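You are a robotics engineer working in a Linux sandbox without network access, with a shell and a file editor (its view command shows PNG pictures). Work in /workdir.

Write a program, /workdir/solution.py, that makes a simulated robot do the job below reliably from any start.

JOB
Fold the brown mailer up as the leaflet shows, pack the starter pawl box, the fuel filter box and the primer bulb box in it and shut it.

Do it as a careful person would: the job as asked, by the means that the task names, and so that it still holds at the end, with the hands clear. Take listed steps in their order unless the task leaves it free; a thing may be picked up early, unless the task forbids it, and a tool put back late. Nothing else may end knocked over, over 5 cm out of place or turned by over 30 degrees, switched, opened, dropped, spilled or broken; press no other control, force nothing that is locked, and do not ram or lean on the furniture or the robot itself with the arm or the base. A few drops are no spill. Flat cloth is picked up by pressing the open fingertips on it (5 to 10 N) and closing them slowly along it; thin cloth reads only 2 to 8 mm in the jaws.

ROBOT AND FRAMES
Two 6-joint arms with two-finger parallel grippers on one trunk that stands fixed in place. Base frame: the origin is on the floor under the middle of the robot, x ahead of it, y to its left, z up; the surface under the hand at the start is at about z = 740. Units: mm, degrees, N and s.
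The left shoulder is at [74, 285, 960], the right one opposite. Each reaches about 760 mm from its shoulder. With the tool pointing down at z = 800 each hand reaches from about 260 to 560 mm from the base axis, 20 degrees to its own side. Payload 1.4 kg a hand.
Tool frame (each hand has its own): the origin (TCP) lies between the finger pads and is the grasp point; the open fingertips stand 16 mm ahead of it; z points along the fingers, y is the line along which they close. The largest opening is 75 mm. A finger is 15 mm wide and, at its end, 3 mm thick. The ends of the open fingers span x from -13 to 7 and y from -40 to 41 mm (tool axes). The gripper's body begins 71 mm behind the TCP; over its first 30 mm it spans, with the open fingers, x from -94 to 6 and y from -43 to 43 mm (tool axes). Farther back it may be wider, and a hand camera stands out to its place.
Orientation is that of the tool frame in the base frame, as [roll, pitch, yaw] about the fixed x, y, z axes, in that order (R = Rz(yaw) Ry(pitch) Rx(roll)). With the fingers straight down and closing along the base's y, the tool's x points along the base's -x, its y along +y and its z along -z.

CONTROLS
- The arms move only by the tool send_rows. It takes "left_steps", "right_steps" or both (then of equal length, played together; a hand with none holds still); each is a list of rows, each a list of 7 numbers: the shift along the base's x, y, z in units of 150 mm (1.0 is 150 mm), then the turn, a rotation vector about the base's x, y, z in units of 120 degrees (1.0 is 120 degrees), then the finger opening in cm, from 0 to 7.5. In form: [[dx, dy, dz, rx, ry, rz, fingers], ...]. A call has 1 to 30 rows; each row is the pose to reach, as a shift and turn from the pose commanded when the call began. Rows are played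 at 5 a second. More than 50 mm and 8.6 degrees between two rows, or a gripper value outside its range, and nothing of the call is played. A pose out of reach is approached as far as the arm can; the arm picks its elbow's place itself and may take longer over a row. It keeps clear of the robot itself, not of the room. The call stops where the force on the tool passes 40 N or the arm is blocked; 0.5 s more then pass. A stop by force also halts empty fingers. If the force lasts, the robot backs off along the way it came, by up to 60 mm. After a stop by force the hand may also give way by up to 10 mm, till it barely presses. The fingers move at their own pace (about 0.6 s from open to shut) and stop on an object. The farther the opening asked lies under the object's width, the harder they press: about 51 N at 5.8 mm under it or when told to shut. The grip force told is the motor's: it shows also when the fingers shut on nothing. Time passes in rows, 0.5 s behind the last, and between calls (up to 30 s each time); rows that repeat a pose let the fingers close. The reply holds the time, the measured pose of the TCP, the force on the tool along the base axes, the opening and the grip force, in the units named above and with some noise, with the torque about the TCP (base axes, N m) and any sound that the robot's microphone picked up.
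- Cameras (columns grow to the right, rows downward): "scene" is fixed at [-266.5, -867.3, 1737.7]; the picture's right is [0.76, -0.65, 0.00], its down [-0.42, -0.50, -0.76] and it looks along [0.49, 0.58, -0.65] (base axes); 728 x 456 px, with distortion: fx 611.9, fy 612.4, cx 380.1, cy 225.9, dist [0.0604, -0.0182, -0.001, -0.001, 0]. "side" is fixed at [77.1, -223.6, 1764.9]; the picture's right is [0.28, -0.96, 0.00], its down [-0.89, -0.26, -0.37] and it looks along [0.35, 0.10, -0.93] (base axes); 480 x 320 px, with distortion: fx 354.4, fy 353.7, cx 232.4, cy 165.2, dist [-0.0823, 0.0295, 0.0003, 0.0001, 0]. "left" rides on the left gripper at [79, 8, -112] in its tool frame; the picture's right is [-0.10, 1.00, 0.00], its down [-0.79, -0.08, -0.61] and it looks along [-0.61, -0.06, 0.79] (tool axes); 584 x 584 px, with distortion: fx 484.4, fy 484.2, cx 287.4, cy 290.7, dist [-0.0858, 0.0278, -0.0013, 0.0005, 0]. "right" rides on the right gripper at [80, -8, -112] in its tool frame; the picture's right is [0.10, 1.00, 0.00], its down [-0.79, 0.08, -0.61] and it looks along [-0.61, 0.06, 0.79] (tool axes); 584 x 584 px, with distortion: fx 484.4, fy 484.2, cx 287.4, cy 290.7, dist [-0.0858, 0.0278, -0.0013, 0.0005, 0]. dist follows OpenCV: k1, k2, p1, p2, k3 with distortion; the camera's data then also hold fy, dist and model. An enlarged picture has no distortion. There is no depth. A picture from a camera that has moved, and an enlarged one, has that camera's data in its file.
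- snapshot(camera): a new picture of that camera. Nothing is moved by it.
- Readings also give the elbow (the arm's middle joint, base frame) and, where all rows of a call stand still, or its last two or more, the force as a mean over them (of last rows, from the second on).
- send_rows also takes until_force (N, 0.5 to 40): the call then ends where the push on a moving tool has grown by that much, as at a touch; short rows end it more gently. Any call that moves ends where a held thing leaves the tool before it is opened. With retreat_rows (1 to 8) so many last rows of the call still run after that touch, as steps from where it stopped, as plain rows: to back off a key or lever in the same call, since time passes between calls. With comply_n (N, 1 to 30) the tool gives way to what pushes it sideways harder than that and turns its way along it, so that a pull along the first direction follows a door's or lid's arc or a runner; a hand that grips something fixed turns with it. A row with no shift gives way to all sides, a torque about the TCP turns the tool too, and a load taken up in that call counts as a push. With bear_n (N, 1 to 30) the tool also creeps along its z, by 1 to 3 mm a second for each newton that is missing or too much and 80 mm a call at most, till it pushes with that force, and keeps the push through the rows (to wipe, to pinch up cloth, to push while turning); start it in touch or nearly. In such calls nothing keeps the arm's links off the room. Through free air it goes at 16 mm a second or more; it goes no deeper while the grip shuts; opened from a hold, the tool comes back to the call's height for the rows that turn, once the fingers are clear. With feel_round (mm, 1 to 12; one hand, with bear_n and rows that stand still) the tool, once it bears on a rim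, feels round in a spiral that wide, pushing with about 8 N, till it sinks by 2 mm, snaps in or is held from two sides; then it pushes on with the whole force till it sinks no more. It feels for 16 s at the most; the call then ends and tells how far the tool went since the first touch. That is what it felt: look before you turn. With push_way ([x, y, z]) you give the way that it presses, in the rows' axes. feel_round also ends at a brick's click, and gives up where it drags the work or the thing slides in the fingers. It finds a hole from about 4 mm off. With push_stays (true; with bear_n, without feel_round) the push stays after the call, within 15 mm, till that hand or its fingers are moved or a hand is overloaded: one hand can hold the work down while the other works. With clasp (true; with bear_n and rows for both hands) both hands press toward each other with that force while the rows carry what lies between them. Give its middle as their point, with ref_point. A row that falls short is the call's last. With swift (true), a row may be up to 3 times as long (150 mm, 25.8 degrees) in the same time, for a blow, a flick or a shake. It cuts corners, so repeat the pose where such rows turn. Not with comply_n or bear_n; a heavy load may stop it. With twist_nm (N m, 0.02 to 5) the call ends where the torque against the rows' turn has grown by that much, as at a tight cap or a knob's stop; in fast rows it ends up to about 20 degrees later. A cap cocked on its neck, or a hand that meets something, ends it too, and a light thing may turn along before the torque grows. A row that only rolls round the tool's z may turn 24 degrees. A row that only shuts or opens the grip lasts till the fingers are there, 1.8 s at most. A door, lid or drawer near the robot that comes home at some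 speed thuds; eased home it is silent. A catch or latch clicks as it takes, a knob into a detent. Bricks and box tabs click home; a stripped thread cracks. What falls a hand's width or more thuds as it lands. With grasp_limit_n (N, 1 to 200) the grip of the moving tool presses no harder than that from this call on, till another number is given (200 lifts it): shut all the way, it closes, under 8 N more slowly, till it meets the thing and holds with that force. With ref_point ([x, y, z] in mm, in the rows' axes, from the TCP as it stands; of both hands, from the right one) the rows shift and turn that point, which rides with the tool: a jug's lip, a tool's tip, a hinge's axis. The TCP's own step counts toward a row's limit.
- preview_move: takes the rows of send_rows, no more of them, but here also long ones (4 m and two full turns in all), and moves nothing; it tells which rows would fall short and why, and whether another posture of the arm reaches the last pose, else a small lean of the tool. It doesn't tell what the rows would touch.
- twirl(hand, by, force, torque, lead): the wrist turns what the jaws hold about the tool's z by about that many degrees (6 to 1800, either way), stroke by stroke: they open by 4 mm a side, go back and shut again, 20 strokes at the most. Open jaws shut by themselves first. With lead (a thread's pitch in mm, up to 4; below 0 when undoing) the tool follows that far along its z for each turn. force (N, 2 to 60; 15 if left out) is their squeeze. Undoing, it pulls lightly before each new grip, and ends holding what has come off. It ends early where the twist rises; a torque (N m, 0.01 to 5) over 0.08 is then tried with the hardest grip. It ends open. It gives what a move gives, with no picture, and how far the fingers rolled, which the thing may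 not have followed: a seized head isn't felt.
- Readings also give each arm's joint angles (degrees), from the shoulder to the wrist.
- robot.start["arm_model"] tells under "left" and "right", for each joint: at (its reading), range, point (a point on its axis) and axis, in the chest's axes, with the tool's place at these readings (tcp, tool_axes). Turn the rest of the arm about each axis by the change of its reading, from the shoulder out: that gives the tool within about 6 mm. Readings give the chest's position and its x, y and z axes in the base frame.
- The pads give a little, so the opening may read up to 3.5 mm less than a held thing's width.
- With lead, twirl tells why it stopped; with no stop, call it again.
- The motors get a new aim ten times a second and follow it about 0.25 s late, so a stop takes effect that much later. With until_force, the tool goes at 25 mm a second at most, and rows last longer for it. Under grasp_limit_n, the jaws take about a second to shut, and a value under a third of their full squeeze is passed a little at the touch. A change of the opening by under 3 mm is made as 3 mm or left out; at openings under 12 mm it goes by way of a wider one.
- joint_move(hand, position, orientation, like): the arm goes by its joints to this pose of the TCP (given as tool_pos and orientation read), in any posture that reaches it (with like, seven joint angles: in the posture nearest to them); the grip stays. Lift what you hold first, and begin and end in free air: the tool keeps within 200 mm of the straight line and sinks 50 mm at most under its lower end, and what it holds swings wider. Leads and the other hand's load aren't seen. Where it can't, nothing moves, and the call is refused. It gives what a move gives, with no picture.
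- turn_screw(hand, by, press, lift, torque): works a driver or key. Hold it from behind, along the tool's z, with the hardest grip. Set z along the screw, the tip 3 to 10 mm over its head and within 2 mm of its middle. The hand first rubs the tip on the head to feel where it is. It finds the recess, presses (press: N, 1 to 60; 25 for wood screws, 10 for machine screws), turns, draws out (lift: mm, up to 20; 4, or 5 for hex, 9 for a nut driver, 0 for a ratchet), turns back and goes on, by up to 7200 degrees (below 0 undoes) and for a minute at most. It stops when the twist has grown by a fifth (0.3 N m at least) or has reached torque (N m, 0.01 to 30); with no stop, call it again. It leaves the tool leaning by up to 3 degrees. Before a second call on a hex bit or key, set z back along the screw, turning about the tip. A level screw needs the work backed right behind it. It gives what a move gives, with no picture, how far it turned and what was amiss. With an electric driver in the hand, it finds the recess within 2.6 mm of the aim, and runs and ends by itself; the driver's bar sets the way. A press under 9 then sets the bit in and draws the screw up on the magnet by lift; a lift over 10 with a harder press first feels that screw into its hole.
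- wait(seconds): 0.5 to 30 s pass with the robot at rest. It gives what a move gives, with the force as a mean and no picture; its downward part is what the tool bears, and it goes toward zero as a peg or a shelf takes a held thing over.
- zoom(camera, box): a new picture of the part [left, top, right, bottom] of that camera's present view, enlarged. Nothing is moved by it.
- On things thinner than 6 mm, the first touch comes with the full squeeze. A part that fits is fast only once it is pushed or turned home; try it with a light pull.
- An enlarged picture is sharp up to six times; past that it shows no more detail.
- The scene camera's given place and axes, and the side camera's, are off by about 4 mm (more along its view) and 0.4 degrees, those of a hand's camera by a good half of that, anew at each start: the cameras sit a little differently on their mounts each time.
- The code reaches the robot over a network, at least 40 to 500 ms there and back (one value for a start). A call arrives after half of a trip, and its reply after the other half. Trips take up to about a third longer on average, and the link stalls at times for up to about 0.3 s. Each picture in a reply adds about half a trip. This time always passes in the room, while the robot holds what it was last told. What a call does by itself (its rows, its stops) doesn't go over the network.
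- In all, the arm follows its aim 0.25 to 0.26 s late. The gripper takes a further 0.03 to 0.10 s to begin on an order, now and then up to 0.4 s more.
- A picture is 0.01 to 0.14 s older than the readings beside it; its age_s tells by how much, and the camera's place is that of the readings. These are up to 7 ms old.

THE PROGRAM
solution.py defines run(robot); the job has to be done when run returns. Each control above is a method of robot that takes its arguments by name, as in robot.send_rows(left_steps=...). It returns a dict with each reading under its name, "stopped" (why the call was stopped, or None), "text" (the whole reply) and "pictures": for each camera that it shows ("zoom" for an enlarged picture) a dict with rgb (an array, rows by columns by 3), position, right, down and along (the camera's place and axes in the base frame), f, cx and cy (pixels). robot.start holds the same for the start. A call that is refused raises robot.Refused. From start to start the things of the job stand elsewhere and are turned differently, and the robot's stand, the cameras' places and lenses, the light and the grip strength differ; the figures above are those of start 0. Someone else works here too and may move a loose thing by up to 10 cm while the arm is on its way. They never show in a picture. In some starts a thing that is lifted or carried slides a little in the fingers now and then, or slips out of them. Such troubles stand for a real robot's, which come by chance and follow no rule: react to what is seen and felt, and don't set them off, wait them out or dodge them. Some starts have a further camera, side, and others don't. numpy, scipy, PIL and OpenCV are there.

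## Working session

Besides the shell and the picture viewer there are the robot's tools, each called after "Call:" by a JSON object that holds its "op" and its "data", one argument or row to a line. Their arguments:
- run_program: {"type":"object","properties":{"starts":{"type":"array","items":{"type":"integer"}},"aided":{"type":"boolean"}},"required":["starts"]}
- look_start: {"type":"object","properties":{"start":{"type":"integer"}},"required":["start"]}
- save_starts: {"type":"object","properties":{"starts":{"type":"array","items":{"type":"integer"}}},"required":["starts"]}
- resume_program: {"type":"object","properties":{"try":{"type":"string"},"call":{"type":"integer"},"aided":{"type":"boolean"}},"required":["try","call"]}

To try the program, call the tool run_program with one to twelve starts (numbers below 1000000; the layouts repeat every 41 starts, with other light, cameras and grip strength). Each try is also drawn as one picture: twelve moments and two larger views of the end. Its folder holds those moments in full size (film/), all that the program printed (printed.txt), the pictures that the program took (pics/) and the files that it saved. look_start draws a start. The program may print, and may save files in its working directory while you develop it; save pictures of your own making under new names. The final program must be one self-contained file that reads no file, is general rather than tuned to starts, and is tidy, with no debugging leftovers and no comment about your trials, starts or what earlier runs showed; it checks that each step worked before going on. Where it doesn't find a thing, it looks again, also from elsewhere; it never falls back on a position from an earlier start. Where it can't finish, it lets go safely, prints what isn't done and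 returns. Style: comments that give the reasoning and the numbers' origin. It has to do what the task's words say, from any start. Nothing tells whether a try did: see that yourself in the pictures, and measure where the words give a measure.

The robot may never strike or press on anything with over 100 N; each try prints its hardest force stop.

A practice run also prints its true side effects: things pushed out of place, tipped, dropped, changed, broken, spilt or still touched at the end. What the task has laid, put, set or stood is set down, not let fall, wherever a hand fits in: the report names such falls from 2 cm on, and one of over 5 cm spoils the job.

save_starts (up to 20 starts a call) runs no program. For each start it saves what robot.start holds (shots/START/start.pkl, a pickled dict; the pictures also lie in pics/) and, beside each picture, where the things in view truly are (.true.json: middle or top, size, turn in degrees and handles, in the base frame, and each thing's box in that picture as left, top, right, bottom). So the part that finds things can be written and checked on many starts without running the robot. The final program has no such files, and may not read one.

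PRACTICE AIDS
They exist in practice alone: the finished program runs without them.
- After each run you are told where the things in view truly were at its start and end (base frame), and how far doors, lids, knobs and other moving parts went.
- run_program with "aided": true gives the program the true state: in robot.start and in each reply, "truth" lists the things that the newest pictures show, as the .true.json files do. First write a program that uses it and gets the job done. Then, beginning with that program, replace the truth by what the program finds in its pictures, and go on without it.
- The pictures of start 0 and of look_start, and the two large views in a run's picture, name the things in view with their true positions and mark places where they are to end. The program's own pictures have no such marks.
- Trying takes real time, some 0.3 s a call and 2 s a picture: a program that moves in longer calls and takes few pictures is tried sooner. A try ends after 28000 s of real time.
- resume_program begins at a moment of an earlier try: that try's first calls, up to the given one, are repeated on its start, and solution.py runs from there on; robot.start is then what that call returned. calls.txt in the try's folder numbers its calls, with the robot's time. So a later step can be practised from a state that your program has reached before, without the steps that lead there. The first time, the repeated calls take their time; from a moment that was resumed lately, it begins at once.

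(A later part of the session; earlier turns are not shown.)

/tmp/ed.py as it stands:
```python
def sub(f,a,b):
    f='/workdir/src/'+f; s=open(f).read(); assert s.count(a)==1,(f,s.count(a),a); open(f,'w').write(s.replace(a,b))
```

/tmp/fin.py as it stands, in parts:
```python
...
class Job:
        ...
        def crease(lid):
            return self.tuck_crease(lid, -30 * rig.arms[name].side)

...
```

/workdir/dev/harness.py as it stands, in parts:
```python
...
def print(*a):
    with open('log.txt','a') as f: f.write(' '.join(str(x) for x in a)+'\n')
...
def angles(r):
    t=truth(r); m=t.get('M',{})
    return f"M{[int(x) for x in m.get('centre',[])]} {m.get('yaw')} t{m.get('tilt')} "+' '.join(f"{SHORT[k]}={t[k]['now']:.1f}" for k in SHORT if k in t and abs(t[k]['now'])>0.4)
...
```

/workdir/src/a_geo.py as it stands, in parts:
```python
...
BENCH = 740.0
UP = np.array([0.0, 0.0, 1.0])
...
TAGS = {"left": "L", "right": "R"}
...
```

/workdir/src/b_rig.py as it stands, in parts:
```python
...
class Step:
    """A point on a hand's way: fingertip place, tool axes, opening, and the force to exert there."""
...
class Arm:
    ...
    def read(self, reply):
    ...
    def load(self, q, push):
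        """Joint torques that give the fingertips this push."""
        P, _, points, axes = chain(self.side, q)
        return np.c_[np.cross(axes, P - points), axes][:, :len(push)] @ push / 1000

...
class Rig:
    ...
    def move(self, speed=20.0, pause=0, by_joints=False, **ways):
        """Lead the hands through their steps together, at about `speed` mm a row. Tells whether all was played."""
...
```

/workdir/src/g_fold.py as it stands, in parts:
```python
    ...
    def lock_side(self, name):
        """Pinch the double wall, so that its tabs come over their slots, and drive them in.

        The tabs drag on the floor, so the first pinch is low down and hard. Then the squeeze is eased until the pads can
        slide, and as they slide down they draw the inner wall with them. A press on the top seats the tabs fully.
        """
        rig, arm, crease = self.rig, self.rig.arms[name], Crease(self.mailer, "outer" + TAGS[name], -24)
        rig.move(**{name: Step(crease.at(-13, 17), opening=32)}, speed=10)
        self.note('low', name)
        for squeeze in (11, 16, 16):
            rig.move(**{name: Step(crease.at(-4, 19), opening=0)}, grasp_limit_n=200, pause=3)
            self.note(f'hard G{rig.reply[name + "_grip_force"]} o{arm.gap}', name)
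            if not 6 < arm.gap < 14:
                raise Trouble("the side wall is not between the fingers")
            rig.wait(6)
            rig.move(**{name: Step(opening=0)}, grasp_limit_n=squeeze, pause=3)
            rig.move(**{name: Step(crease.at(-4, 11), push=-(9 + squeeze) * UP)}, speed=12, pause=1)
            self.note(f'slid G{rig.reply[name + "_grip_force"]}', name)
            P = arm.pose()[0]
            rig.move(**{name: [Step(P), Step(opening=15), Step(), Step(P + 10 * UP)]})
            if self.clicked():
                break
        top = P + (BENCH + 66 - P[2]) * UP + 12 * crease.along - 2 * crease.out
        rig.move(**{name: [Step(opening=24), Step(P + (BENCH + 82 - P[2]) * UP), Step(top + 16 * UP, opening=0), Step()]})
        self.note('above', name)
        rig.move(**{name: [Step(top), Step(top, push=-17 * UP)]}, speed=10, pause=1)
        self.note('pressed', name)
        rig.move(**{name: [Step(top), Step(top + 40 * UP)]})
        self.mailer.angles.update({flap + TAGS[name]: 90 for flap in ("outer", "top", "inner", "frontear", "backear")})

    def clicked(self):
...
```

Call:
{"op": "run_program", "data": {
  "starts": [141,31,64,72,136],
  "aided": true
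}}

```text
start 141: the program ran to its end; ended at 712 s after 404 calls; force stops 1, the hardest at 40 N; side effects: none; picture: runs/104_start141/film.png
truly, at the start (base frame, mm): brown mailer middle [348.0, -12.0, 741.0], turned -135.0 degrees; starter pawl box middle [457.0, 363.0, 751.0], turned 74.0 degrees; brown mailer inside top [351.0, -15.0, 743.0], turned -135.0 degrees; fuel filter box middle [422.0, 223.0, 752.0], turned 72.0 degrees; primer bulb box middle [389.0, -325.0, 750.0], turned 36.0 degrees; brown mailer right back ear middle [326.0, -158.0, 741.0], turned to 0.0 degrees (shut 90.0, open 0.0); brown mailer right outer wall middle [257.0, -104.0, 741.0], turned to -0.0 degrees (shut 90.0, open 0.0); brown mailer right wall top middle [232.0, -129.0, 741.0], turned to 0.0 degrees (shut 90.0, open 0.0); brown mailer right inner wall middle [208.0, -154.0, 741.0], turned to 0.0 degrees (shut 90.0, open 0.0); brown mailer right lid wing middle [395.0, -213.0, 741.0], turned to 0.0 degrees (shut 90.0, open 0.0); brown mailer back wall middle [411.0, -74.0, 741.0], turned to -0.0 degrees (shut 90.0, open 0.0); brown mailer right front ear middle [202.0, -36.0, 741.0], turned to -0.0 degrees (shut 90.0, open 0.0); brown mailer lid middle [472.0, -134.0, 741.0], turned to -0.0 degrees (shut 90.0, open 0.0); brown mailer front wall middle [286.0, 50.0, 741.0], turned to 0.0 degrees (shut 90.0, open 0.0); brown mailer left front ear middle [371.0, 134.0, 741.0], turned to -0.0 degrees (shut 90.0, open 0.0); brown mailer tuck flap middle [531.0, -193.0, 741.0], turned to -0.0 degrees (shut 90.0, open 0.0)
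truly, at the end (base frame, mm): brown mailer middle [397.0, -2.0, 741.0], turned -91.0 degrees; starter pawl box middle [457.0, 363.0, 751.0], turned 74.0 degrees; brown mailer inside top [401.0, -2.0, 743.0], turned -91.0 degrees; fuel filter box middle [344.0, 457.0, 752.0], turned -150.0 degrees; primer bulb box middle [369.0, -480.0, 750.0], turned 10.0 degrees; brown mailer right lid wing middle [450.0, -114.0, 860.0], turned to 1.4 degrees (shut 90.0, open 0.0); brown mailer left lid wing middle [456.0, 107.0, 860.0], turned to 0.1 degrees (shut 90.0, open 0.0); brown mailer tuck flap middle [452.0, -3.0, 942.0], turned to -0.0 degrees (shut 90.0, open 0.0); brown mailer left wall top middle [399.0, 93.0, 804.0], turned to 93.6 degrees (shut 90.0, open 0.0); brown mailer right wall top middle [395.0, -97.0, 804.0], turned to 93.6 degrees (shut 90.0, open 0.0); brown mailer left outer wall middle [399.0, 96.0, 773.0], turned to 89.6 degrees (shut 90.0, open 0.0); brown mailer right outer wall middle [395.0, -101.0, 773.0], turned to 89.6 degrees (shut 90.0, open 0.0); brown mailer left front ear middle [368.0, 94.0, 771.0], turned to 89.5 degrees (shut 90.0, open 0.0); brown mailer right front ear middle [364.0, -96.0, 771.0], turned to 89.5 degrees (shut 90.0, open 0.0); brown mailer left inner wall middle [399.0, 89.0, 773.0], turned to 85.7 degrees (shut 90.0, open 0.0); brown mailer lid middle [453.0, -3.0, 859.0], turned to 1.4 degrees (shut 90.0, open 0.0)
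truly, parts that move: brown mailer right back ear turns from 90 (shut) to 0 (open) degrees: 0 at the start, -21.3 to 151.1 on the way, 89.5 at the end; brown mailer right outer wall turns from 90 (shut) to 0 (open) degrees: -0 at the start, -0 to 90.4 on the way, 89.6 at the end; brown mailer right wall top turns from 90 (shut) to 0 (open) degrees: 0 at the start, 0 to 94.8 on the way, 93.6 at the end; brown mailer right inner wall turns from 90 (shut) to 0 (open) degrees: 0 at the start, 0 to 110.8 on the way, 85.7 at the end; brown mailer right lid wing turns from 90 (shut) to 0 (open) degrees: 0 at the start, 0 to 1.5 on the way, 1.4 at the end; brown mailer back wall turns from 90 (shut) to 0 (open) degrees: -0 at the start, -0 to 145.5 on the way, 89.4 at the end; brown mailer right front ear turns from 90 (shut) to 0 (open) degrees: -0 at the start, -30.5 to 167.9 on the way, 89.5 at the end; brown mailer lid turns from 90 (shut) to 0 (open) degrees: -0 at the start, -5.8 to 24.3 on the way, 1.4 at the end

start 31: the program ran to its end; ended at 787 s after 412 calls; force stops 0; side effects: none; picture: runs/104_start31/film.png
truly, at the start (base frame, mm): brown mailer middle [442.0, -111.0, 741.0], turned 127.0 degrees; starter pawl box middle [330.0, 317.0, 751.0], turned 117.0 degrees; brown mailer inside top [439.0, -113.0, 743.0], turned 127.0 degrees; fuel filter box middle [446.0, 154.0, 752.0], turned -170.0 degrees; primer bulb box middle [309.0, -405.0, 750.0], turned -125.0 degrees; brown mailer lid middle [302.0, -215.0, 741.0], turned to -0.0 degrees (shut 90.0, open 0.0); brown mailer back wall middle [371.0, -164.0, 741.0], turned to -0.0 degrees (shut 90.0, open 0.0); brown mailer left lid wing middle [368.0, -304.0, 741.0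], turned to 0.0 degrees (shut 90.0, open 0.0); brown mailer tuck flap middle [236.0, -265.0, 741.0], turned to -0.0 degrees (shut 90.0, open 0.0); brown mailer left back ear middle [445.0, -258.0, 741.0], turned to 0.0 degrees (shut 90.0, open 0.0); brown mailer right lid wing middle [236.0, -127.0, 741.0], turned to 0.0 degrees (shut 90.0, open 0.0); brown mailer right back ear middle [301.0, -67.0, 741.0], turned to 0.0 degrees (shut 90.0, open 0.0); brown mailer left outer wall middle [520.0, -214.0, 741.0], turned to -0.0 degrees (shut 90.0, open 0.0); brown mailer right outer wall middle [364.0, -7.0, 741.0], turned to -0.0 degrees (shut 90.0, open 0.0); brown mailer left wall top middle [541.0, -242.0, 741.0], turned to 0.0 degrees (shut 90.0, open 0.0); brown mailer right wall top middle [343.0, 21.0, 741.0], turned to 0.0 degrees (shut 90.0, open 0.0)
truly, at the end (base frame, mm): brown mailer middle [398.0, -7.0, 741.0], turned -92.0 degrees; starter pawl box middle [383.0, 361.0, 751.0], turned 171.0 degrees; brown mailer inside top [402.0, -7.0, 743.0], turned -92.0 degrees; fuel filter box middle [571.0, 346.0, 752.0], turned 145.0 degrees; primer bulb box middle [318.0, -494.0, 750.0], turned -77.0 degrees; brown mailer right lid wing middle [449.0, -118.0, 860.0], turned to 1.2 degrees (shut 90.0, open 0.0); brown mailer left lid wing middle [455.0, 102.0, 860.0], turned to 0.0 degrees (shut 90.0, open 0.0); brown mailer tuck flap middle [449.0, -8.0, 942.0], turned to -1.3 degrees (shut 90.0, open 0.0); brown mailer right wall top middle [395.0, -102.0, 804.0], turned to 93.6 degrees (shut 90.0, open 0.0); brown mailer left wall top middle [400.0, 88.0, 804.0], turned to 93.7 degrees (shut 90.0, open 0.0); brown mailer right outer wall middle [395.0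, -105.0, 773.0], turned to 89.6 degrees (shut 90.0, open 0.0); brown mailer right front ear middle [364.0, -101.0, 771.0], turned to 89.5 degrees (shut 90.0, open 0.0); brown mailer lid middle [452.0, -8.0, 859.0], turned to 3.2 degrees (shut 90.0, open 0.0); brown mailer right inner wall middle [395.0, -98.0, 773.0], turned to 85.8 degrees (shut 90.0, open 0.0); brown mailer left outer wall middle [400.0, 92.0, 773.0], turned to 89.6 degrees (shut 90.0, open 0.0); brown mailer left front ear middle [369.0, 89.0, 771.0], turned to 89.5 degrees (shut 90.0, open 0.0)
truly, parts that move: brown mailer lid turns from 90 (shut) to 0 (open) degrees: -0 at the start, -3.1 to 19.6 on the way, 3.2 at the end; brown mailer back wall turns from 90 (shut) to 0 (open) degrees: -0 at the start, -0 to 145.2 on the way, 89.4 at the end; brown mailer left lid wing turns from 90 (shut) to 0 (open) degrees: 0 at the start, 0 to 0.1 on the way, 0 at the end; brown mailer tuck flap turns from 90 (shut) to 0 (open) degrees: -0 at the start, -1.4 to 6 on the way, -1.3 at the end; brown mailer left back ear turns from 90 (shut) to 0 (open) degrees: 0 at the start, -20.9 to 154 on the way, 89.5 at the end; brown mailer right lid wing turns from 90 (shut) to 0 (open) degrees: 0 at the start, 0 to 1.3 on the way, 1.2 at the end; brown mailer right back ear turns from 90 (shut) to 0 (open) degrees: 0 at the start, -20.9 to 150.7 on the way, 89.5 at the end; brown mailer left outer wall turns from 90 (shut) to 0 (open) degrees: -0 at the start, -0 to 90.4 on the way, 89.6 at the end

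start 64: the program ran to its end; ended at 885 s after 418 calls; force stops 0; side effects: none; picture: runs/104_start64/film.png
truly, at the start (base frame, mm): brown mailer middle [265.0, -30.0, 741.0], turned -107.0 degrees; starter pawl box middle [499.0, 111.0, 751.0], turned -22.0 degrees; brown mailer inside top [269.0, -31.0, 743.0], turned -107.0 degrees; fuel filter box middle [424.0, 215.0, 752.0], turned 99.0 degrees; primer bulb box middle [368.0, -361.0, 750.0], turned 7.0 degrees; brown mailer right back ear middle [313.0, -170.0, 741.0], turned to 0.0 degrees (shut 90.0, open 0.0); brown mailer right lid wing middle [400.0, -186.0, 741.0], turned to 0.0 degrees (shut 90.0, open 0.0); brown mailer right outer wall middle [227.0, -154.0, 741.0], turned to -0.0 degrees (shut 90.0, open 0.0); brown mailer right wall top middle [217.0, -188.0, 741.0], turned to 0.0 degrees (shut 90.0, open 0.0); brown mailer right inner wall middle [207.0, -220.0, 741.0], turned to 0.0 degrees (shut 90.0, open 0.0); brown mailer back wall middle [349.0, -56.0, 741.0], turned to -0.0 degrees (shut 90.0, open 0.0); brown mailer lid middle [432.0, -81.0, 741.0], turned to -0.0 degrees (shut 90.0, open 0.0); brown mailer tuck flap middle [511.0, -105.0, 741.0], turned to -0.0 degrees (shut 90.0, open 0.0); brown mailer right front ear middle [147.0, -119.0, 741.0], turned to -0.0 degrees (shut 90.0, open 0.0); brown mailer front wall middle [181.0, -4.0, 741.0], turned to 0.0 degrees (shut 90.0, open 0.0); brown mailer left lid wing middle [464.0, 25.0, 741.0], turned to 0.0 degrees (shut 90.0, open 0.0)
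truly, at the end (base frame, mm): brown mailer middle [393.0, -10.0, 741.0], turned -91.0 degrees; starter pawl box middle [633.0, 232.0, 751.0], turned -27.0 degrees; brown mailer inside top [397.0, -11.0, 743.0], turned -91.0 degrees; fuel filter box middle [446.0, 373.0, 752.0], turned 172.0 degrees; primer bulb box middle [339.0, -468.0, 750.0], turned -71.0 degrees; brown mailer right lid wing middle [446.0, -122.0, 860.0], turned to 1.4 degrees (shut 90.0, open 0.0); brown mailer left lid wing middle [452.0, 98.0, 860.0], turned to -0.1 degrees (shut 90.0, open 0.0); brown mailer tuck flap middle [449.0, -12.0, 942.0], turned to -0.9 degrees (shut 90.0, open 0.0); brown mailer right wall top middle [391.0, -106.0, 804.0], turned to 93.5 degrees (shut 90.0, open 0.0); brown mailer left wall top middle [395.0, 85.0, 804.0], turned to 93.6 degrees (shut 90.0, open 0.0); brown mailer right outer wall middle [391.0, -109.0, 773.0], turned to 89.6 degrees (shut 90.0, open 0.0); brown mailer lid middle [449.0, -12.0, 859.0], turned to 1.2 degrees (shut 90.0, open 0.0); brown mailer right front ear middle [360.0, -105.0, 771.0], turned to 89.5 degrees (shut 90.0, open 0.0); brown mailer left outer wall middle [395.0, 88.0, 773.0], turned to 89.6 degrees (shut 90.0, open 0.0); brown mailer right inner wall middle [391.0, -102.0, 773.0], turned to 85.8 degrees (shut 90.0, open 0.0); brown mailer left front ear middle [364.0, 85.0, 771.0], turned to 89.5 degrees (shut 90.0, open 0.0)
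truly, parts that move: brown mailer right back ear turns from 90 (shut) to 0 (open) degrees: 0 at the start, -24.2 to 151.4 on the way, 89.5 at the end; brown mailer right lid wing turns from 90 (shut) to 0 (open) degrees: 0 at the start, -0.1 to 1.4 on the way, 1.4 at the end; brown mailer right outer wall turns from 90 (shut) to 0 (open) degrees: -0 at the start, -0 to 90.4 on the way, 89.6 at the end; brown mailer right wall top turns from 90 (shut) to 0 (open) degrees: 0 at the start, 0 to 97.9 on the way, 93.5 at the end; brown mailer right inner wall turns from 90 (shut) to 0 (open) degrees: 0 at the start, 0 to 109.7 on the way, 85.8 at the end; brown mailer back wall turns from 90 (shut) to 0 (open) degrees: -0 at the start, -0 to 146.5 on the way, 89.4 at the end; brown mailer lid turns from 90 (shut) to 0 (open) degrees: -0 at the start, -8.1 to 23.6 on the way, 1.2 at the end; brown mailer tuck flap turns from 90 (shut) to 0 (open) degrees: -0 at the start, -1 to 6.1 on the way, -0.9 at the end

start 72: the program ran to its end; ended at 822 s after 400 calls; force stops 0; side effects: none; picture: runs/104_start72/film.png
truly, at the start (base frame, mm): brown mailer middle [442.0, -111.0, 741.0], turned 127.0 degrees; starter pawl box middle [330.0, 317.0, 751.0], turned 117.0 degrees; brown mailer inside top [439.0, -113.0, 743.0], turned 127.0 degrees; fuel filter box middle [446.0, 154.0, 752.0], turned -170.0 degrees; primer bulb box middle [309.0, -405.0, 750.0], turned -125.0 degrees; brown mailer lid middle [302.0, -215.0, 741.0], turned to -0.0 degrees (shut 90.0, open 0.0); brown mailer right inner wall middle [322.0, 49.0, 741.0], turned to 0.0 degrees (shut 90.0, open 0.0); brown mailer back wall middle [371.0, -164.0, 741.0], turned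 to -0.0 degrees (shut 90.0, open 0.0); brown mailer right wall top middle [343.0, 21.0, 741.0], turned to 0.0 degrees (shut 90.0, open 0.0); brown mailer left lid wing middle [368.0, -304.0, 741.0], turned to 0.0 degrees (shut 90.0, open 0.0); brown mailer tuck flap middle [236.0, -265.0, 741.0], turned to -0.0 degrees (shut 90.0, open 0.0); brown mailer right outer wall middle [364.0, -7.0, 741.0], turned to -0.0 degrees (shut 90.0, open 0.0); brown mailer left back ear middle [445.0, -258.0, 741.0], turned to 0.0 degrees (shut 90.0, open 0.0); brown mailer right lid wing middle [236.0, -127.0, 741.0], turned to 0.0 degrees (shut 90.0, open 0.0); brown mailer right back ear middle [301.0, -67.0, 741.0], turned to 0.0 degrees (shut 90.0, open 0.0); brown mailer right front ear middle [439.0, 37.0, 741.0], turned to -0.0 degrees (shut 90.0, open 0.0)
truly, at the end (base frame, mm): brown mailer middle [400.0, -8.0, 741.0], turned -92.0 degrees; starter pawl box middle [382.0, 361.0, 751.0], turned 171.0 degrees; brown mailer inside top [404.0, -8.0, 743.0], turned -92.0 degrees; fuel filter box middle [569.0, 347.0, 752.0], turned 145.0 degrees; primer bulb box middle [318.0, -491.0, 750.0], turned -77.0 degrees; brown mailer right lid wing middle [453.0, -120.0, 860.0], turned to 1.3 degrees (shut 90.0, open 0.0); brown mailer left lid wing middle [460.0, 100.0, 860.0], turned to -0.1 degrees (shut 90.0, open 0.0); brown mailer tuck flap middle [457.0, -10.0, 942.0], turned to -1.2 degrees (shut 90.0, open 0.0); brown mailer right wall top middle [397.0, -103.0, 804.0], turned to 93.4 degrees (shut 90.0, open 0.0); brown mailer left wall top middle [403.0, 87.0, 804.0], turned to 93.6 degrees (shut 90.0, open 0.0); brown mailer right outer wall middle [397.0, -107.0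, 773.0], turned to 89.6 degrees (shut 90.0, open 0.0); brown mailer right front ear middle [366.0, -102.0, 771.0], turned to 89.5 degrees (shut 90.0, open 0.0); brown mailer right inner wall middle [397.0, -100.0, 773.0], turned to 85.9 degrees (shut 90.0, open 0.0); brown mailer lid middle [457.0, -10.0, 859.0], turned to 0.9 degrees (shut 90.0, open 0.0); brown mailer left outer wall middle [403.0, 90.0, 773.0], turned to 89.6 degrees (shut 90.0, open 0.0); brown mailer left front ear middle [372.0, 88.0, 771.0], turned to 89.5 degrees (shut 90.0, open 0.0)
truly, parts that move: brown mailer lid turns from 90 (shut) to 0 (open) degrees: -0 at the start, -7.1 to 21.3 on the way, 0.9 at the end; brown mailer right inner wall turns from 90 (shut) to 0 (open) degrees: 0 at the start, 0 to 109.9 on the way, 85.9 at the end; brown mailer back wall turns from 90 (shut) to 0 (open) degrees: -0 at the start, -0 to 146.2 on the way, 89.4 at the end; brown mailer right wall top turns from 90 (shut) to 0 (open) degrees: 0 at the start, 0 to 97.7 on the way, 93.4 at the end; brown mailer left lid wing turns from 90 (shut) to 0 (open) degrees: 0 at the start, -0.1 to 0.1 on the way, -0.1 at the end; brown mailer tuck flap turns from 90 (shut) to 0 (open) degrees: -0 at the start, -1.4 to 5.9 on the way, -1.2 at the end; brown mailer right outer wall turns from 90 (shut) to 0 (open) degrees: -0 at the start, -0 to 90.4 on the way, 89.6 at the end; brown mailer left back ear turns from 90 (shut) to 0 (open) degrees: 0 at the start, -23.6 to 155.2 on the way, 89.5 at the end

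start 136: the program ran to its end; ended at 803 s after 407 calls; force stops 0; side effects: none; picture: runs/104_start136/film.png
truly, at the start (base frame, mm): brown mailer middle [468.0, -19.0, 741.0], turned 152.0 degrees; starter pawl box middle [395.0, 284.0, 751.0], turned -44.0 degrees; brown mailer inside top [466.0, -23.0, 743.0], turned 152.0 degrees; fuel filter box middle [686.0, 136.0, 752.0], turned 36.0 degrees; primer bulb box middle [471.0, -382.0, 750.0], turned 39.0 degrees; brown mailer right lid wing middle [288.0, -121.0, 741.0], turned to 0.0 degrees (shut 90.0, open 0.0); brown mailer right front ear middle [404.0, 114.0, 741.0], turned to -0.0 degrees (shut 90.0, open 0.0); brown mailer right back ear middle [322.0, -39.0, 741.0], turned to 0.0 degrees (shut 90.0, open 0.0); brown mailer lid middle [385.0, -173.0, 741.0], turned to -0.0 degrees (shut 90.0, open 0.0); brown mailer back wall middle [426.0, -97.0, 741.0], turned to -0.0 degrees (shut 90.0, open 0.0); brown mailer right inner wall middle [293.0, 75.0, 741.0], turned to -0.0 degrees (shut 90.0, open 0.0); brown mailer right wall top middle [323.0, 59.0, 741.0], turned to -0.0 degrees (shut 90.0, open 0.0); brown mailer right outer wall middle [354.0, 42.0, 741.0], turned to -0.0 degrees (shut 90.0, open 0.0); brown mailer tuck flap middle [346.0, -246.0, 741.0], turned to -0.0 degrees (shut 90.0, open 0.0); brown mailer front wall middle [510.0, 58.0, 741.0], turned to 0.0 degrees (shut 90.0, open 0.0); brown mailer left lid wing middle [482.0, -226.0, 741.0], turned to 0.0 degrees (shut 90.0, open 0.0)
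truly, at the end (base frame, mm): brown mailer middle [401.0, 1.0, 741.0], turned -90.0 degrees; starter pawl box middle [417.0, 374.0, 751.0], turned -28.0 degrees; brown mailer inside top [405.0, 1.0, 743.0], turned -90.0 degrees; fuel filter box middle [666.0, 235.0, 752.0], turned -26.0 degrees; primer bulb box middle [474.0, -481.0, 750.0], turned -4.0 degrees; brown mailer left lid wing middle [456.0, 111.0, 860.0], turned to 0.0 degrees (shut 90.0, open 0.0); brown mailer right lid wing middle [456.0, -109.0, 860.0], turned to 1.3 degrees (shut 90.0, open 0.0); brown mailer tuck flap middle [455.0, 1.0, 942.0], turned to -1.2 degrees (shut 90.0, open 0.0); brown mailer left wall top middle [400.0, 96.0, 804.0], turned to 93.6 degrees (shut 90.0, open 0.0); brown mailer right wall top middle [401.0, -94.0, 804.0], turned to 93.6 degrees (shut 90.0, open 0.0); brown mailer left outer wall middle [400.0, 99.0, 773.0], turned to 89.6 degrees (shut 90.0, open 0.0); brown mailer right outer wall middle [401.0, -98.0, 773.0], turned to 89.6 degrees (shut 90.0, open 0.0); brown mailer left front ear middle [369.0, 96.0, 771.0], turned to 89.5 degrees (shut 90.0, open 0.0); brown mailer right front ear middle [370.0, -94.0, 771.0], turned to 89.5 degrees (shut 90.0, open 0.0); brown mailer left inner wall middle [401.0, 92.0, 773.0], turned to 85.7 degrees (shut 90.0, open 0.0); brown mailer lid middle [456.0, 1.0, 859.0], turned to 2.1 degrees (shut 90.0, open 0.0)
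truly, parts that move: brown mailer right lid wing turns from 90 (shut) to 0 (open) degrees: 0 at the start, 0 to 1.3 on the way, 1.3 at the end; brown mailer right front ear turns from 90 (shut) to 0 (open) degrees: -0 at the start, -25.4 to 166 on the way, 89.5 at the end; brown mailer right back ear turns from 90 (shut) to 0 (open) degrees: 0 at the start, -25.8 to 149.7 on the way, 89.5 at the end; brown mailer lid turns from 90 (shut) to 0 (open) degrees: -0 at the start, -5.1 to 21.2 on the way, 2.1 at the end; brown mailer back wall turns from 90 (shut) to 0 (open) degrees: -0 at the start, -0 to 147 on the way, 89.4 at the end; brown mailer right inner wall turns from 90 (shut) to 0 (open) degrees: -0 at the start, -0 to 110.1 on the way, 85.7 at the end; brown mailer right wall top turns from 90 (shut) to 0 (open) degrees: -0 at the start, -0 to 98.1 on the way, 93.6 at the end; brown mailer right outer wall turns from 90 (shut) to 0 (open) degrees: -0 at the start, -0 to 90.4 on the way, 89.6 at the end
```

```bash
cd /workdir && cp bak/solution_v3.py solution.py && cat > /tmp/xp.py <<'EOF'
import glob,re,sys
for f in sorted(glob.glob(f'/workdir/runs/{sys.argv[1]}*/log.txt')):
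    out=[]
    for l in open(f):
        if l.startswith('While'): print(l[:120])
        if l.startswith('XP'):
            w=l.split(); s=w[2]; T=s.upper()+'T'
            pos=re.search(r'\[(.*?)\]',l)[1].split()
            out.append(f"{w[1]}:{float((re.search(T+r'=([0-9.]+)',l) or [0,0])[1]):.0f}(u{abs(float(pos[0])):.0f} z{float(pos[2]):.0f})")
            if w[1]=='end': print(f.split('/')[-2][9:],s,' '.join(out)); out=[]
EOF
python3 /tmp/xp.py 104
```

```text
136 r start:81(u93 z83) 2:86(u90 z68) 0:86(u88 z70) -2:88(u88 z69) -4:93(u86 z69) -6:95(u84 z65) -8:94(u81 z42) end:94(u92 z102)
136 l start:82(u95 z82) 2:85(u93 z70) 0:88(u90 z70) -2:89(u90 z69) -4:95(u88 z69) -6:95(u87 z69) -8:95(u86 z67) -10:94(u82 z39) end:94(u94 z106)
While raising the front and back walls: a move was stopped: stopped in row 3 (left hand): the force on the tool passed i
141 r start:80(u94 z81) 2:90(u90 z68) 0:94(u86 z67) -2:95(u85 z67) -4:94(u82 z41) end:94(u91 z104)
141 l start:81(u96 z80) 2:81(u96 z68) 0:86(u92 z70) -2:95(u91 z68) -4:95(u90 z68) -6:95(u88 z68) -8:94(u84 z39) end:94(u92 z103)
31 r start:81(u96 z82) 2:85(u93 z72) 0:87(u91 z71) -2:94(u88 z70) -4:95(u87 z69) -6:95(u86 z69) -8:94(u84 z40) end:94(u94 z104)
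31 l start:82(u95 z82) 2:82(u94 z68) 0:91(u90 z67) -2:93(u89 z68) -4:95(u88 z67) -6:95(u87 z65) -8:94(u84 z42) end:94(u94 z105)
64 r start:81(u96 z80) 2:86(u92 z70) 0:87(u92 z71) -2:94(u90 z70) -4:94(u88 z70) -6:95(u88 z68) -8:94(u84 z40) end:94(u93 z104)
64 l start:82(u98 z80) 2:85(u95 z68) 0:90(u93 z67) -2:95(u90 z68) -4:95(u88 z68) -6:95(u87 z66) -8:94(u85 z44) end:94(u95 z105)
72 r start:82(u96 z81) 2:86(u93 z70) 0:94(u89 z70) -2:95(u88 z68) -4:94(u85 z40) end:94(u94 z104)
72 l start:81(u97 z81) 2:81(u95 z67) 0:86(u92 z68) -2:90(u90 z68) -4:94(u89 z67) -6:95(u88 z65) -8:94(u84 z43) end:94(u94 z103)
```

```bash
cd /workdir && cat > /tmp/p2.py <<'EOF'
exec(open('/tmp/ed.py').read())
sub('g_fold.py','''        slide, and as they slide down they draw the inner wall with them. A press on the top seats the tabs fully.
''','''        slide, and as they slide down they draw the inner wall with them.
''')
sub('g_fold.py','''        top = P + (BENCH + 66 - P[2]) * UP + 12 * crease.along - 2 * crease.out
        rig.move(**{name: [Step(opening=24), Step(P + (BENCH + 82 - P[2]) * UP), Step(top + 16 * UP, opening=0), Step()]})
        self.note('above', name)
        rig.move(**{name: [Step(top), Step(top, push=-17 * UP)]}, speed=10, pause=1)
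        self.note('pressed', name)
        rig.move(**{name: [Step(top), Step(top + 40 * UP)]})
        self.mailer.angles.update({flap + TAGS[name]: 90 for flap in ("outer", "top", "inner", "frontear", "backear")})
''','''        rig.move(**{name: [Step(opening=24), Step(P + (BENCH + 82 - P[2]) * UP)]})
        self.seat_tabs(name, crease, P + (BENCH + 66 - P[2]) * UP + 12 * crease.along)
        self.mailer.angles.update({flap + TAGS[name]: 90 for flap in ("outer", "top", "inner", "frontear", "backear")})

    def seat_tabs(self, name, crease, top):
        """Press on the wall's top, which drives the tabs their last millimetre.

        That takes a press within some 4 mm of the inner edge, and the hand's place is no surer; so it presses at two places.
        """
        for out in (1, -3):
            P = top + out * crease.out
            self.rig.move(**{name: [Step(P + 16 * UP, opening=0), Step(), Step(P), Step(P, push=-17 * UP)]}, speed=10, pause=1)
            self.note('pressed', name)
            self.rig.move(**{name: [Step(P), Step(P + 16 * UP)]})
        self.rig.move(**{name: Step(top + 40 * UP)})
''')
EOF
python3 /tmp/p2.py; grep -n -B9 "^While" runs/104_start141/log.txt | cut -c1-190; python3 - <<'EOF'
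import pickle,numpy as np
np.set_printoptions(precision=1,suppress=True,linewidth=200)
L=pickle.load(open('/workdir/runs/104_start141/rec.pkl','rb'))
i=[k for k,(n,a,r) in enumerate(L) if r.get('stopped')][0]
for n,a,r in L[i-7:i+2]:
    print(n,{k:(len(v) if isinstance(v,list) else v) for k,v in a.items()},r.get('left_tool_pos'),r.get('left_ft_force'),r.get('right_tool_pos'),r.get('right_ft_force'))
n,a,r=L[i]; print(np.array(a[[k for k in a if 'steps' in k][0]])*[150,150,150,120,120,120,1])
EOF
```

```text
81-travel left 0.0 1 [168.7  33. ]
82-OBS 139 t0 [ 352.2   25.3 -172.9] moved [-0.7  0.5  0.1] err [-6.8  3.3  0.1] fit 0.007 cpu 0.1
83-travel right 0.0 1 [171.8  38.6]
84-edge r [-48.4 249.2   2.9] miss [ 1.6 -1.4  0.5] F[-0.3 -5.1 -3.5] o69 M[359, 22, 741] -173.0 t0 F=65.4
85-crack 5 4 r227.4 r [-47.8 248.7  20.5] miss [ 2.2 -1.1 -2.4] F[ 0.1 -5.1  1.6] o70 M[359, 22, 741] -173.0 t0 F=65.4 B=2.4 L=2.5
86-crack 10 10 r227.0 r [-48.2 245.7  41.4] miss [ 1.8 -1.5 -1.3] F[ 0.2 -5.3  0.9] o70 M[359, 22, 741] -173.0 t0 F=65.4 B=5.1 L=5.5 T=1.3
87-crack 15 15 r226.9 r [-48.8 241.5  61. ] miss [ 1.2 -1.5 -1.2] F[ 0.3 -5.3  0.7] o70 M[359, 22, 741] -173.0 t0 F=65.4 B=7.7 L=8.4 T=2.7
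88-crack 20 20 r226.6 r [-48.2 235.6  79.2] miss [ 1.8 -1.5 -2.1] F[ 0.3 -5.3  0.9] o70 M[359, 22, 741] -173.0 t0 F=65.4 B=9.7 L=11.8 T=4.3
89-crack 25 25 r226.1 r [-47.9 227.7  97.6] miss [ 2.1 -1.9 -2.2] F[ 0.4 -5.7  1.9] o70 M[359, 22, 741] -173.0 t0 F=65.4 B=12.3 L=14.7 T=5.7
90:While raising the front and back walls: a move was stopped: stopped in row 3 (left hand): the force on the tool passed its limit at 40 N (the readings are from after the stop); the comman
send_rows {'right_steps': 2} [379.0, 50.3, 758.7] [-0.5, 1.4, 17.0] [439.0, -233.6, 767.6] [0.0, 0.6, 0.7]
send_rows {'right_steps': 8} [379.0, 50.3, 758.7] [0.1, 2.8, 18.6] [435.8, -216.5, 757.2] [-2.0, -5.3, 6.0]
send_rows {'right_steps': 4} [379.0, 50.3, 758.7] [0.8, 1.8, 18.5] [435.3, -215.9, 776.0] [-1.3, -5.6, -1.6]
send_rows {'right_steps': 3} [379.0, 50.4, 758.7] [-0.1, 3.2, 17.4] [435.2, -212.8, 796.8] [0.2, -5.5, -0.6]
send_rows {'right_steps': 3} [379.0, 50.4, 758.7] [1.1, 2.3, 17.0] [435.4, -208.5, 816.5] [2.8, -6.2, -1.1]
send_rows {'right_steps': 3} [379.0, 50.4, 758.7] [0.3, 1.5, 19.2] [434.3, -202.5, 834.7] [-0.2, -7.4, -1.2]
send_rows {'right_steps': 3} [379.0, 50.4, 758.7] [0.4, 1.1, 17.4] [433.2, -194.0, 853.3] [0.1, -4.9, -0.2]
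send_rows {'right_steps': 3} [378.1, 47.7, 763.0] [1.3, 0.1, 1.2] [431.8, -178.6, 869.7] [3.5, 1.6, 0.3]
send_rows {'right_steps': 8} [378.3, 48.1, 762.6] [0.2, -0.1, -0.3] [432.8, -188.1, 936.3] [-4.1, 0.0, -2.1]
[[-0.4  2.9  5.5 -0.   0.   0.   7. ]
 [-0.9  5.8 11.  -0.   0.   0.   7. ]
 [-1.3  8.8 16.5 -0.1  0.   0.   7. ]]
```

```bash
cd /workdir && cp -r src bak/src_2330 && python3 dev/final.py && cp solution.py bak/solution_v4.py && diff bak/solution_v3.py solution.py | cut -c1-150; echo 'def experiment(robot,j,g,m): ROBOT[0]=robot; stages_from(j,0,11,4)' > /tmp/e.py
```

```text
undefined top self
/workdir/solution.py 2296 lines; longest 140 over 150: 0
1732c1732
<         slide, and as they slide down they draw the inner wall with them. A press on the top seats the tabs fully.
---
>         slide, and as they slide down they draw the inner wall with them.
1747,1750c1747,1748
<         top = P + (BENCH + 66 - P[2]) * UP + 12 * crease.along - 2 * crease.out
<         rig.move(**{name: [Step(opening=24), Step(P + (BENCH + 82 - P[2]) * UP), Step(top + 16 * UP, opening=0), Step()]})
<         rig.move(**{name: [Step(top), Step(top, push=-17 * UP)]}, speed=10, pause=1)
<         rig.move(**{name: [Step(top), Step(top + 40 * UP)]})
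---
>         rig.move(**{name: [Step(opening=24), Step(P + (BENCH + 82 - P[2]) * UP)]})
>         self.seat_tabs(name, crease, P + (BENCH + 66 - P[2]) * UP + 12 * crease.along)
1751a1750,1760
> 
>     def seat_tabs(self, name, crease, top):
>         """Press on the wall's top, which drives the tabs their last millimetre.
> 
>         That takes a press within some 4 mm of the inner edge, and the hand's place is no surer; so it presses at two places.
>         """
>         for out in (1, -3):
>             P = top + out * crease.out
>             self.rig.move(**{name: [Step(P + 16 * UP, opening=0), Step(), Step(P), Step(P, push=-17 * UP)]}, speed=10, pause=1)
>             self.rig.move(**{name: [Step(P), Step(P + 16 * UP)]})
>         self.rig.move(**{name: Step(top + 40 * UP)})
```

Call:
{"op": "run_program", "data": {
  "starts": [146,147,148,149,150,151,152,153,113,182]
}}

```text
start 146: the program ran to its end; ended at 1048 s after 563 calls; force stops 0; side effects: none; picture: runs/105_start146/film.png
truly, at the start (base frame, mm): brown mailer middle [265.0, -30.0, 741.0], turned -107.0 degrees; starter pawl box middle [499.0, 111.0, 751.0], turned -22.0 degrees; brown mailer inside top [269.0, -31.0, 743.0], turned -107.0 degrees; fuel filter box middle [424.0, 215.0, 752.0], turned 99.0 degrees; primer bulb box middle [368.0, -361.0, 750.0], turned 7.0 degrees; brown mailer right back ear middle [313.0, -170.0, 741.0], turned to 0.0 degrees (shut 90.0, open 0.0); brown mailer right lid wing middle [400.0, -186.0, 741.0], turned to 0.0 degrees (shut 90.0, open 0.0); brown mailer right outer wall middle [227.0, -154.0, 741.0], turned to -0.0 degrees (shut 90.0, open 0.0); brown mailer back wall middle [349.0, -56.0, 741.0], turned to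 -0.0 degrees (shut 90.0, open 0.0); brown mailer lid middle [432.0, -81.0, 741.0], turned to -0.0 degrees (shut 90.0, open 0.0); brown mailer right wall top middle [217.0, -188.0, 741.0], turned to 0.0 degrees (shut 90.0, open 0.0); brown mailer right inner wall middle [207.0, -220.0, 741.0], turned to 0.0 degrees (shut 90.0, open 0.0); brown mailer left wall top middle [313.0, 128.0, 741.0], turned to 0.0 degrees (shut 90.0, open 0.0); brown mailer left inner wall middle [323.0, 161.0, 741.0], turned to 0.0 degrees (shut 90.0, open 0.0); brown mailer left outer wall middle [303.0, 95.0, 741.0], turned to -0.0 degrees (shut 90.0, open 0.0); brown mailer tuck flap middle [511.0, -105.0, 741.0], turned to -0.0 degrees (shut 90.0, open 0.0)
truly, at the end (base frame, mm): brown mailer middle [374.0, -15.0, 741.0], turned -91.0 degrees; starter pawl box middle [385.0, 43.0, 754.0], turned 0.0 degrees; brown mailer inside top [378.0, -15.0, 743.0], turned -91.0 degrees; fuel filter box middle [384.0, -5.0, 755.0], turned 179.0 degrees; brown mailer right wall top middle [373.0, -110.0, 804.0], turned to 93.5 degrees (shut 90.0, open 0.0); brown mailer left wall top middle [376.0, 80.0, 805.0], turned to 89.3 degrees (shut 90.0, open 0.0); brown mailer right lid wing middle [370.0, -103.0, 790.0], turned to 88.8 degrees (shut 90.0, open 0.0); brown mailer left lid wing middle [373.0, 72.0, 790.0], turned to 89.3 degrees (shut 90.0, open 0.0); brown mailer right outer wall middle [373.0, -114.0, 773.0], turned to 89.6 degrees (shut 90.0, open 0.0); brown mailer right inner wall middle [373.0, -107.0, 773.0], turned to 85.8 degrees (shut 90.0, open 0.0); brown mailer right front ear middle [341.0, -110.0, 772.0], turned to 89.5 degrees (shut 90.0, open 0.0); brown mailer left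 outer wall middle [376.0, 83.0, 773.0], turned to 89.6 degrees (shut 90.0, open 0.0); brown mailer right back ear middle [404.0, -111.0, 771.0], turned to 89.5 degrees (shut 90.0, open 0.0); brown mailer left inner wall middle [376.0, 76.0, 774.0], turned to 90.0 degrees (shut 90.0, open 0.0); brown mailer left front ear middle [344.0, 80.0, 772.0], turned to 89.5 degrees (shut 90.0, open 0.0); brown mailer left back ear middle [407.0, 79.0, 771.0], turned to 89.5 degrees (shut 90.0, open 0.0)
truly, parts that move: brown mailer right back ear turns from 90 (shut) to 0 (open) degrees: 0 at the start, -24.8 to 151.6 on the way, 89.5 at the end; brown mailer right lid wing turns from 90 (shut) to 0 (open) degrees: 0 at the start, 0 to 164.7 on the way, 88.8 at the end; brown mailer right outer wall turns from 90 (shut) to 0 (open) degrees: -0 at the start, -0 to 90.4 on the way, 89.6 at the end; brown mailer back wall turns from 90 (shut) to 0 (open) degrees: -0 at the start, -0.1 to 146.7 on the way, 90.9 at the end; brown mailer lid turns from 90 (shut) to 0 (open) degrees: -0 at the start, -16.5 to 91.5 on the way, 80.7 at the end; brown mailer right wall top turns from 90 (shut) to 0 (open) degrees: 0 at the start, 0 to 97.6 on the way, 93.5 at the end; brown mailer right inner wall turns from 90 (shut) to 0 (open) degrees: 0 at the start, 0 to 109.7 on the way, 85.8 at the end; brown mailer left wall top turns from 90 (shut) to 0 (open) degrees: 0 at the start, -0.1 to 99.5 on the way, 89.3 at the end
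The mailer is folded, packed and shut.

start 147: the program ran to its end; ended at 1026 s after 569 calls; force stops 0; side effects: none; picture: runs/105_start147/film.png
truly, at the start (base frame, mm): brown mailer middle [385.0, -77.0, 741.0], turned -105.0 degrees; starter pawl box middle [572.0, 168.0, 751.0], turned -40.0 degrees; brown mailer inside top [389.0, -78.0, 743.0], turned -105.0 degrees; fuel filter box middle [298.0, 141.0, 752.0], turned 68.0 degrees; primer bulb box middle [392.0, -412.0, 750.0], turned 107.0 degrees; brown mailer left front ear middle [331.0, 61.0, 741.0], turned to -0.0 degrees (shut 90.0, open 0.0); brown mailer right outer wall middle [352.0, -203.0, 741.0], turned to -0.0 degrees (shut 90.0, open 0.0); brown mailer right wall top middle [343.0, -237.0, 741.0], turned to 0.0 degrees (shut 90.0, open 0.0); brown mailer right front ear middle [271.0, -171.0, 741.0], turned to -0.0 degrees (shut 90.0, open 0.0); brown mailer right back ear middle [438.0, -215.0, 741.0], turned to 0.0 degrees (shut 90.0, open 0.0); brown mailer right inner wall middle [334.0, -270.0, 741.0], turned to 0.0 degrees (shut 90.0, open 0.0); brown mailer left outer wall middle [417.0, 48.0, 741.0], turned to -0.0 degrees (shut 90.0, open 0.0); brown mailer left wall top middle [426.0, 82.0, 741.0], turned to 0.0 degrees (shut 90.0, open 0.0); brown mailer left inner wall middle [435.0, 115.0, 741.0], turned to 0.0 degrees (shut 90.0, open 0.0); brown mailer front wall middle [300.0, -55.0, 741.0], turned to 0.0 degrees (shut 90.0, open 0.0); brown mailer back wall middle [470.0, -100.0, 741.0], turned to -0.0 degrees (shut 90.0, open 0.0)
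truly, at the end (base frame, mm): brown mailer middle [381.0, 1.0, 741.0], turned -89.0 degrees; starter pawl box middle [387.0, 58.0, 754.0], turned 1.0 degrees; brown mailer inside top [385.0, 1.0, 743.0], turned -89.0 degrees; fuel filter box middle [391.0, 13.0, 755.0], turned -180.0 degrees; primer bulb box middle [387.0, -50.0, 753.0], turned -180.0 degrees; brown mailer right wall top middle [383.0, -95.0, 804.0], turned to 90.6 degrees (shut 90.0, open 0.0); brown mailer left wall top middle [379.0, 96.0, 804.0], turned to 92.8 degrees (shut 90.0, open 0.0); brown mailer right lid wing middle [384.0, -87.0, 779.0], turned to 89.1 degrees (shut 90.0, open 0.0); brown mailer right outer wall middle [383.0, -98.0, 773.0], turned to 89.6 degrees (shut 90.0, open 0.0); brown mailer right inner wall middle [383.0, -91.0, 773.0], turned to 88.8 degrees (shut 90.0, open 0.0); brown mailer left outer wall middle [379.0, 99.0, 773.0], turned to 89.6 degrees (shut 90.0, open 0.0); brown mailer left lid wing middle [380.0, 88.0, 779.0], turned to 89.0 degrees (shut 90.0, open 0.0); brown mailer left front ear middle [347.0, 95.0, 772.0], turned to 89.5 degrees (shut 90.0, open 0.0); brown mailer left inner wall middle [379.0, 92.0, 773.0], turned to 86.5 degrees (shut 90.0, open 0.0); brown mailer right back ear middle [414.0, -94.0, 771.0], turned to 89.5 degrees (shut 90.0, open 0.0); brown mailer left back ear middle [410.0, 96.0, 771.0], turned to 89.5 degrees (shut 90.0, open 0.0)
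truly, parts that move: brown mailer left front ear turns from 90 (shut) to 0 (open) degrees: -0 at the start, -38.9 to 164.7 on the way, 89.5 at the end; brown mailer right outer wall turns from 90 (shut) to 0 (open) degrees: -0 at the start, -0 to 90.4 on the way, 89.6 at the end; brown mailer right wall top turns from 90 (shut) to 0 (open) degrees: 0 at the start, 0 to 95.6 on the way, 90.6 at the end; brown mailer right front ear turns from 90 (shut) to 0 (open) degrees: -0 at the start, -38.9 to 169.8 on the way, 89.5 at the end; brown mailer right back ear turns from 90 (shut) to 0 (open) degrees: 0 at the start, -21.5 to 153.7 on the way, 89.5 at the end; brown mailer right inner wall turns from 90 (shut) to 0 (open) degrees: 0 at the start, 0 to 110 on the way, 88.8 at the end; brown mailer left outer wall turns from 90 (shut) to 0 (open) degrees: -0 at the start, -0 to 90.4 on the way, 89.6 at the end; brown mailer left wall top turns from 90 (shut) to 0 (open) degrees: 0 at the start, 0 to 99.2 on the way, 92.8 at the end
The mailer is folded, packed and shut.

start 148: the program ran to its end; ended at 1030 s after 532 calls; force stops 0; side effects: none; picture: runs/105_start148/film.png
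truly, at the start (base frame, mm): brown mailer middle [428.0, -40.0, 741.0], turned -40.0 degrees; starter pawl box middle [339.0, 269.0, 751.0], turned 45.0 degrees; brown mailer inside top [431.0, -37.0, 743.0], turned -40.0 degrees; fuel filter box middle [560.0, 303.0, 752.0], turned 131.0 degrees; primer bulb box middle [468.0, -402.0, 750.0], turned -89.0 degrees; brown mailer front wall middle [372.0, -108.0, 741.0], turned to 0.0 degrees (shut 90.0, open 0.0); brown mailer left front ear middle [280.0, -30.0, 741.0], turned to -0.0 degrees (shut 90.0, open 0.0); brown mailer left inner wall middle [275.0, 87.0, 741.0], turned to 0.0 degrees (shut 90.0, open 0.0); brown mailer left wall top middle [301.0, 65.0, 741.0], turned to 0.0 degrees (shut 90.0, open 0.0); brown mailer left back ear middle [391.0, 103.0, 741.0], turned to 0.0 degrees (shut 90.0, open 0.0); brown mailer left outer wall middle [328.0, 43.0, 741.0], turned to -0.0 degrees (shut 90.0, open 0.0); brown mailer right front ear middle [466.0, -183.0, 741.0], turned to -0.0 degrees (shut 90.0, open 0.0); brown mailer left lid wing middle [454.0, 165.0, 741.0], turned to 0.0 degrees (shut 90.0, open 0.0); brown mailer right outer wall middle [528.0, -123.0, 741.0], turned to -0.0 degrees (shut 90.0, open 0.0); brown mailer back wall middle [484.0, 28.0, 741.0], turned to -0.0 degrees (shut 90.0, open 0.0); brown mailer right wall top middle [555.0, -145.0, 741.0], turned to 0.0 degrees (shut 90.0, open 0.0)
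truly, at the end (base frame, mm): brown mailer middle [389.0, -4.0, 741.0], turned -91.0 degrees; brown mailer inside top [393.0, -5.0, 743.0], turned -91.0 degrees; fuel filter box middle [396.0, 5.0, 755.0], turned 179.0 degrees; primer bulb box middle [392.0, -56.0, 753.0], turned -1.0 degrees; brown mailer right wall top middle [387.0, -100.0, 804.0], turned to 93.5 degrees (shut 90.0, open 0.0); brown mailer left wall top middle [391.0, 91.0, 804.0], turned to 93.5 degrees (shut 90.0, open 0.0); brown mailer right lid wing middle [388.0, -92.0, 779.0], turned to 89.5 degrees (shut 90.0, open 0.0); brown mailer right outer wall middle [387.0, -103.0, 773.0], turned to 89.6 degrees (shut 90.0, open 0.0); brown mailer right front ear middle [355.0, -99.0, 772.0], turned to 89.5 degrees (shut 90.0, open 0.0); brown mailer left lid wing middle [392.0, 82.0, 779.0], turned to 90.2 degrees (shut 90.0, open 0.0); brown mailer left outer wall middle [391.0, 94.0, 773.0], turned to 89.6 degrees (shut 90.0, open 0.0); brown mailer right inner wall middle [387.0, -96.0, 773.0], turned to 85.8 degrees (shut 90.0, open 0.0); brown mailer left front ear middle [359.0, 91.0, 772.0], turned to 89.5 degrees (shut 90.0, open 0.0); brown mailer left inner wall middle [391.0, 87.0, 773.0], turned to 85.8 degrees (shut 90.0, open 0.0); brown mailer right back ear middle [418.0, -100.0, 771.0], turned to 89.5 degrees (shut 90.0, open 0.0); brown mailer left back ear middle [422.0, 90.0, 771.0], turned to 89.5 degrees (shut 90.0, open 0.0)
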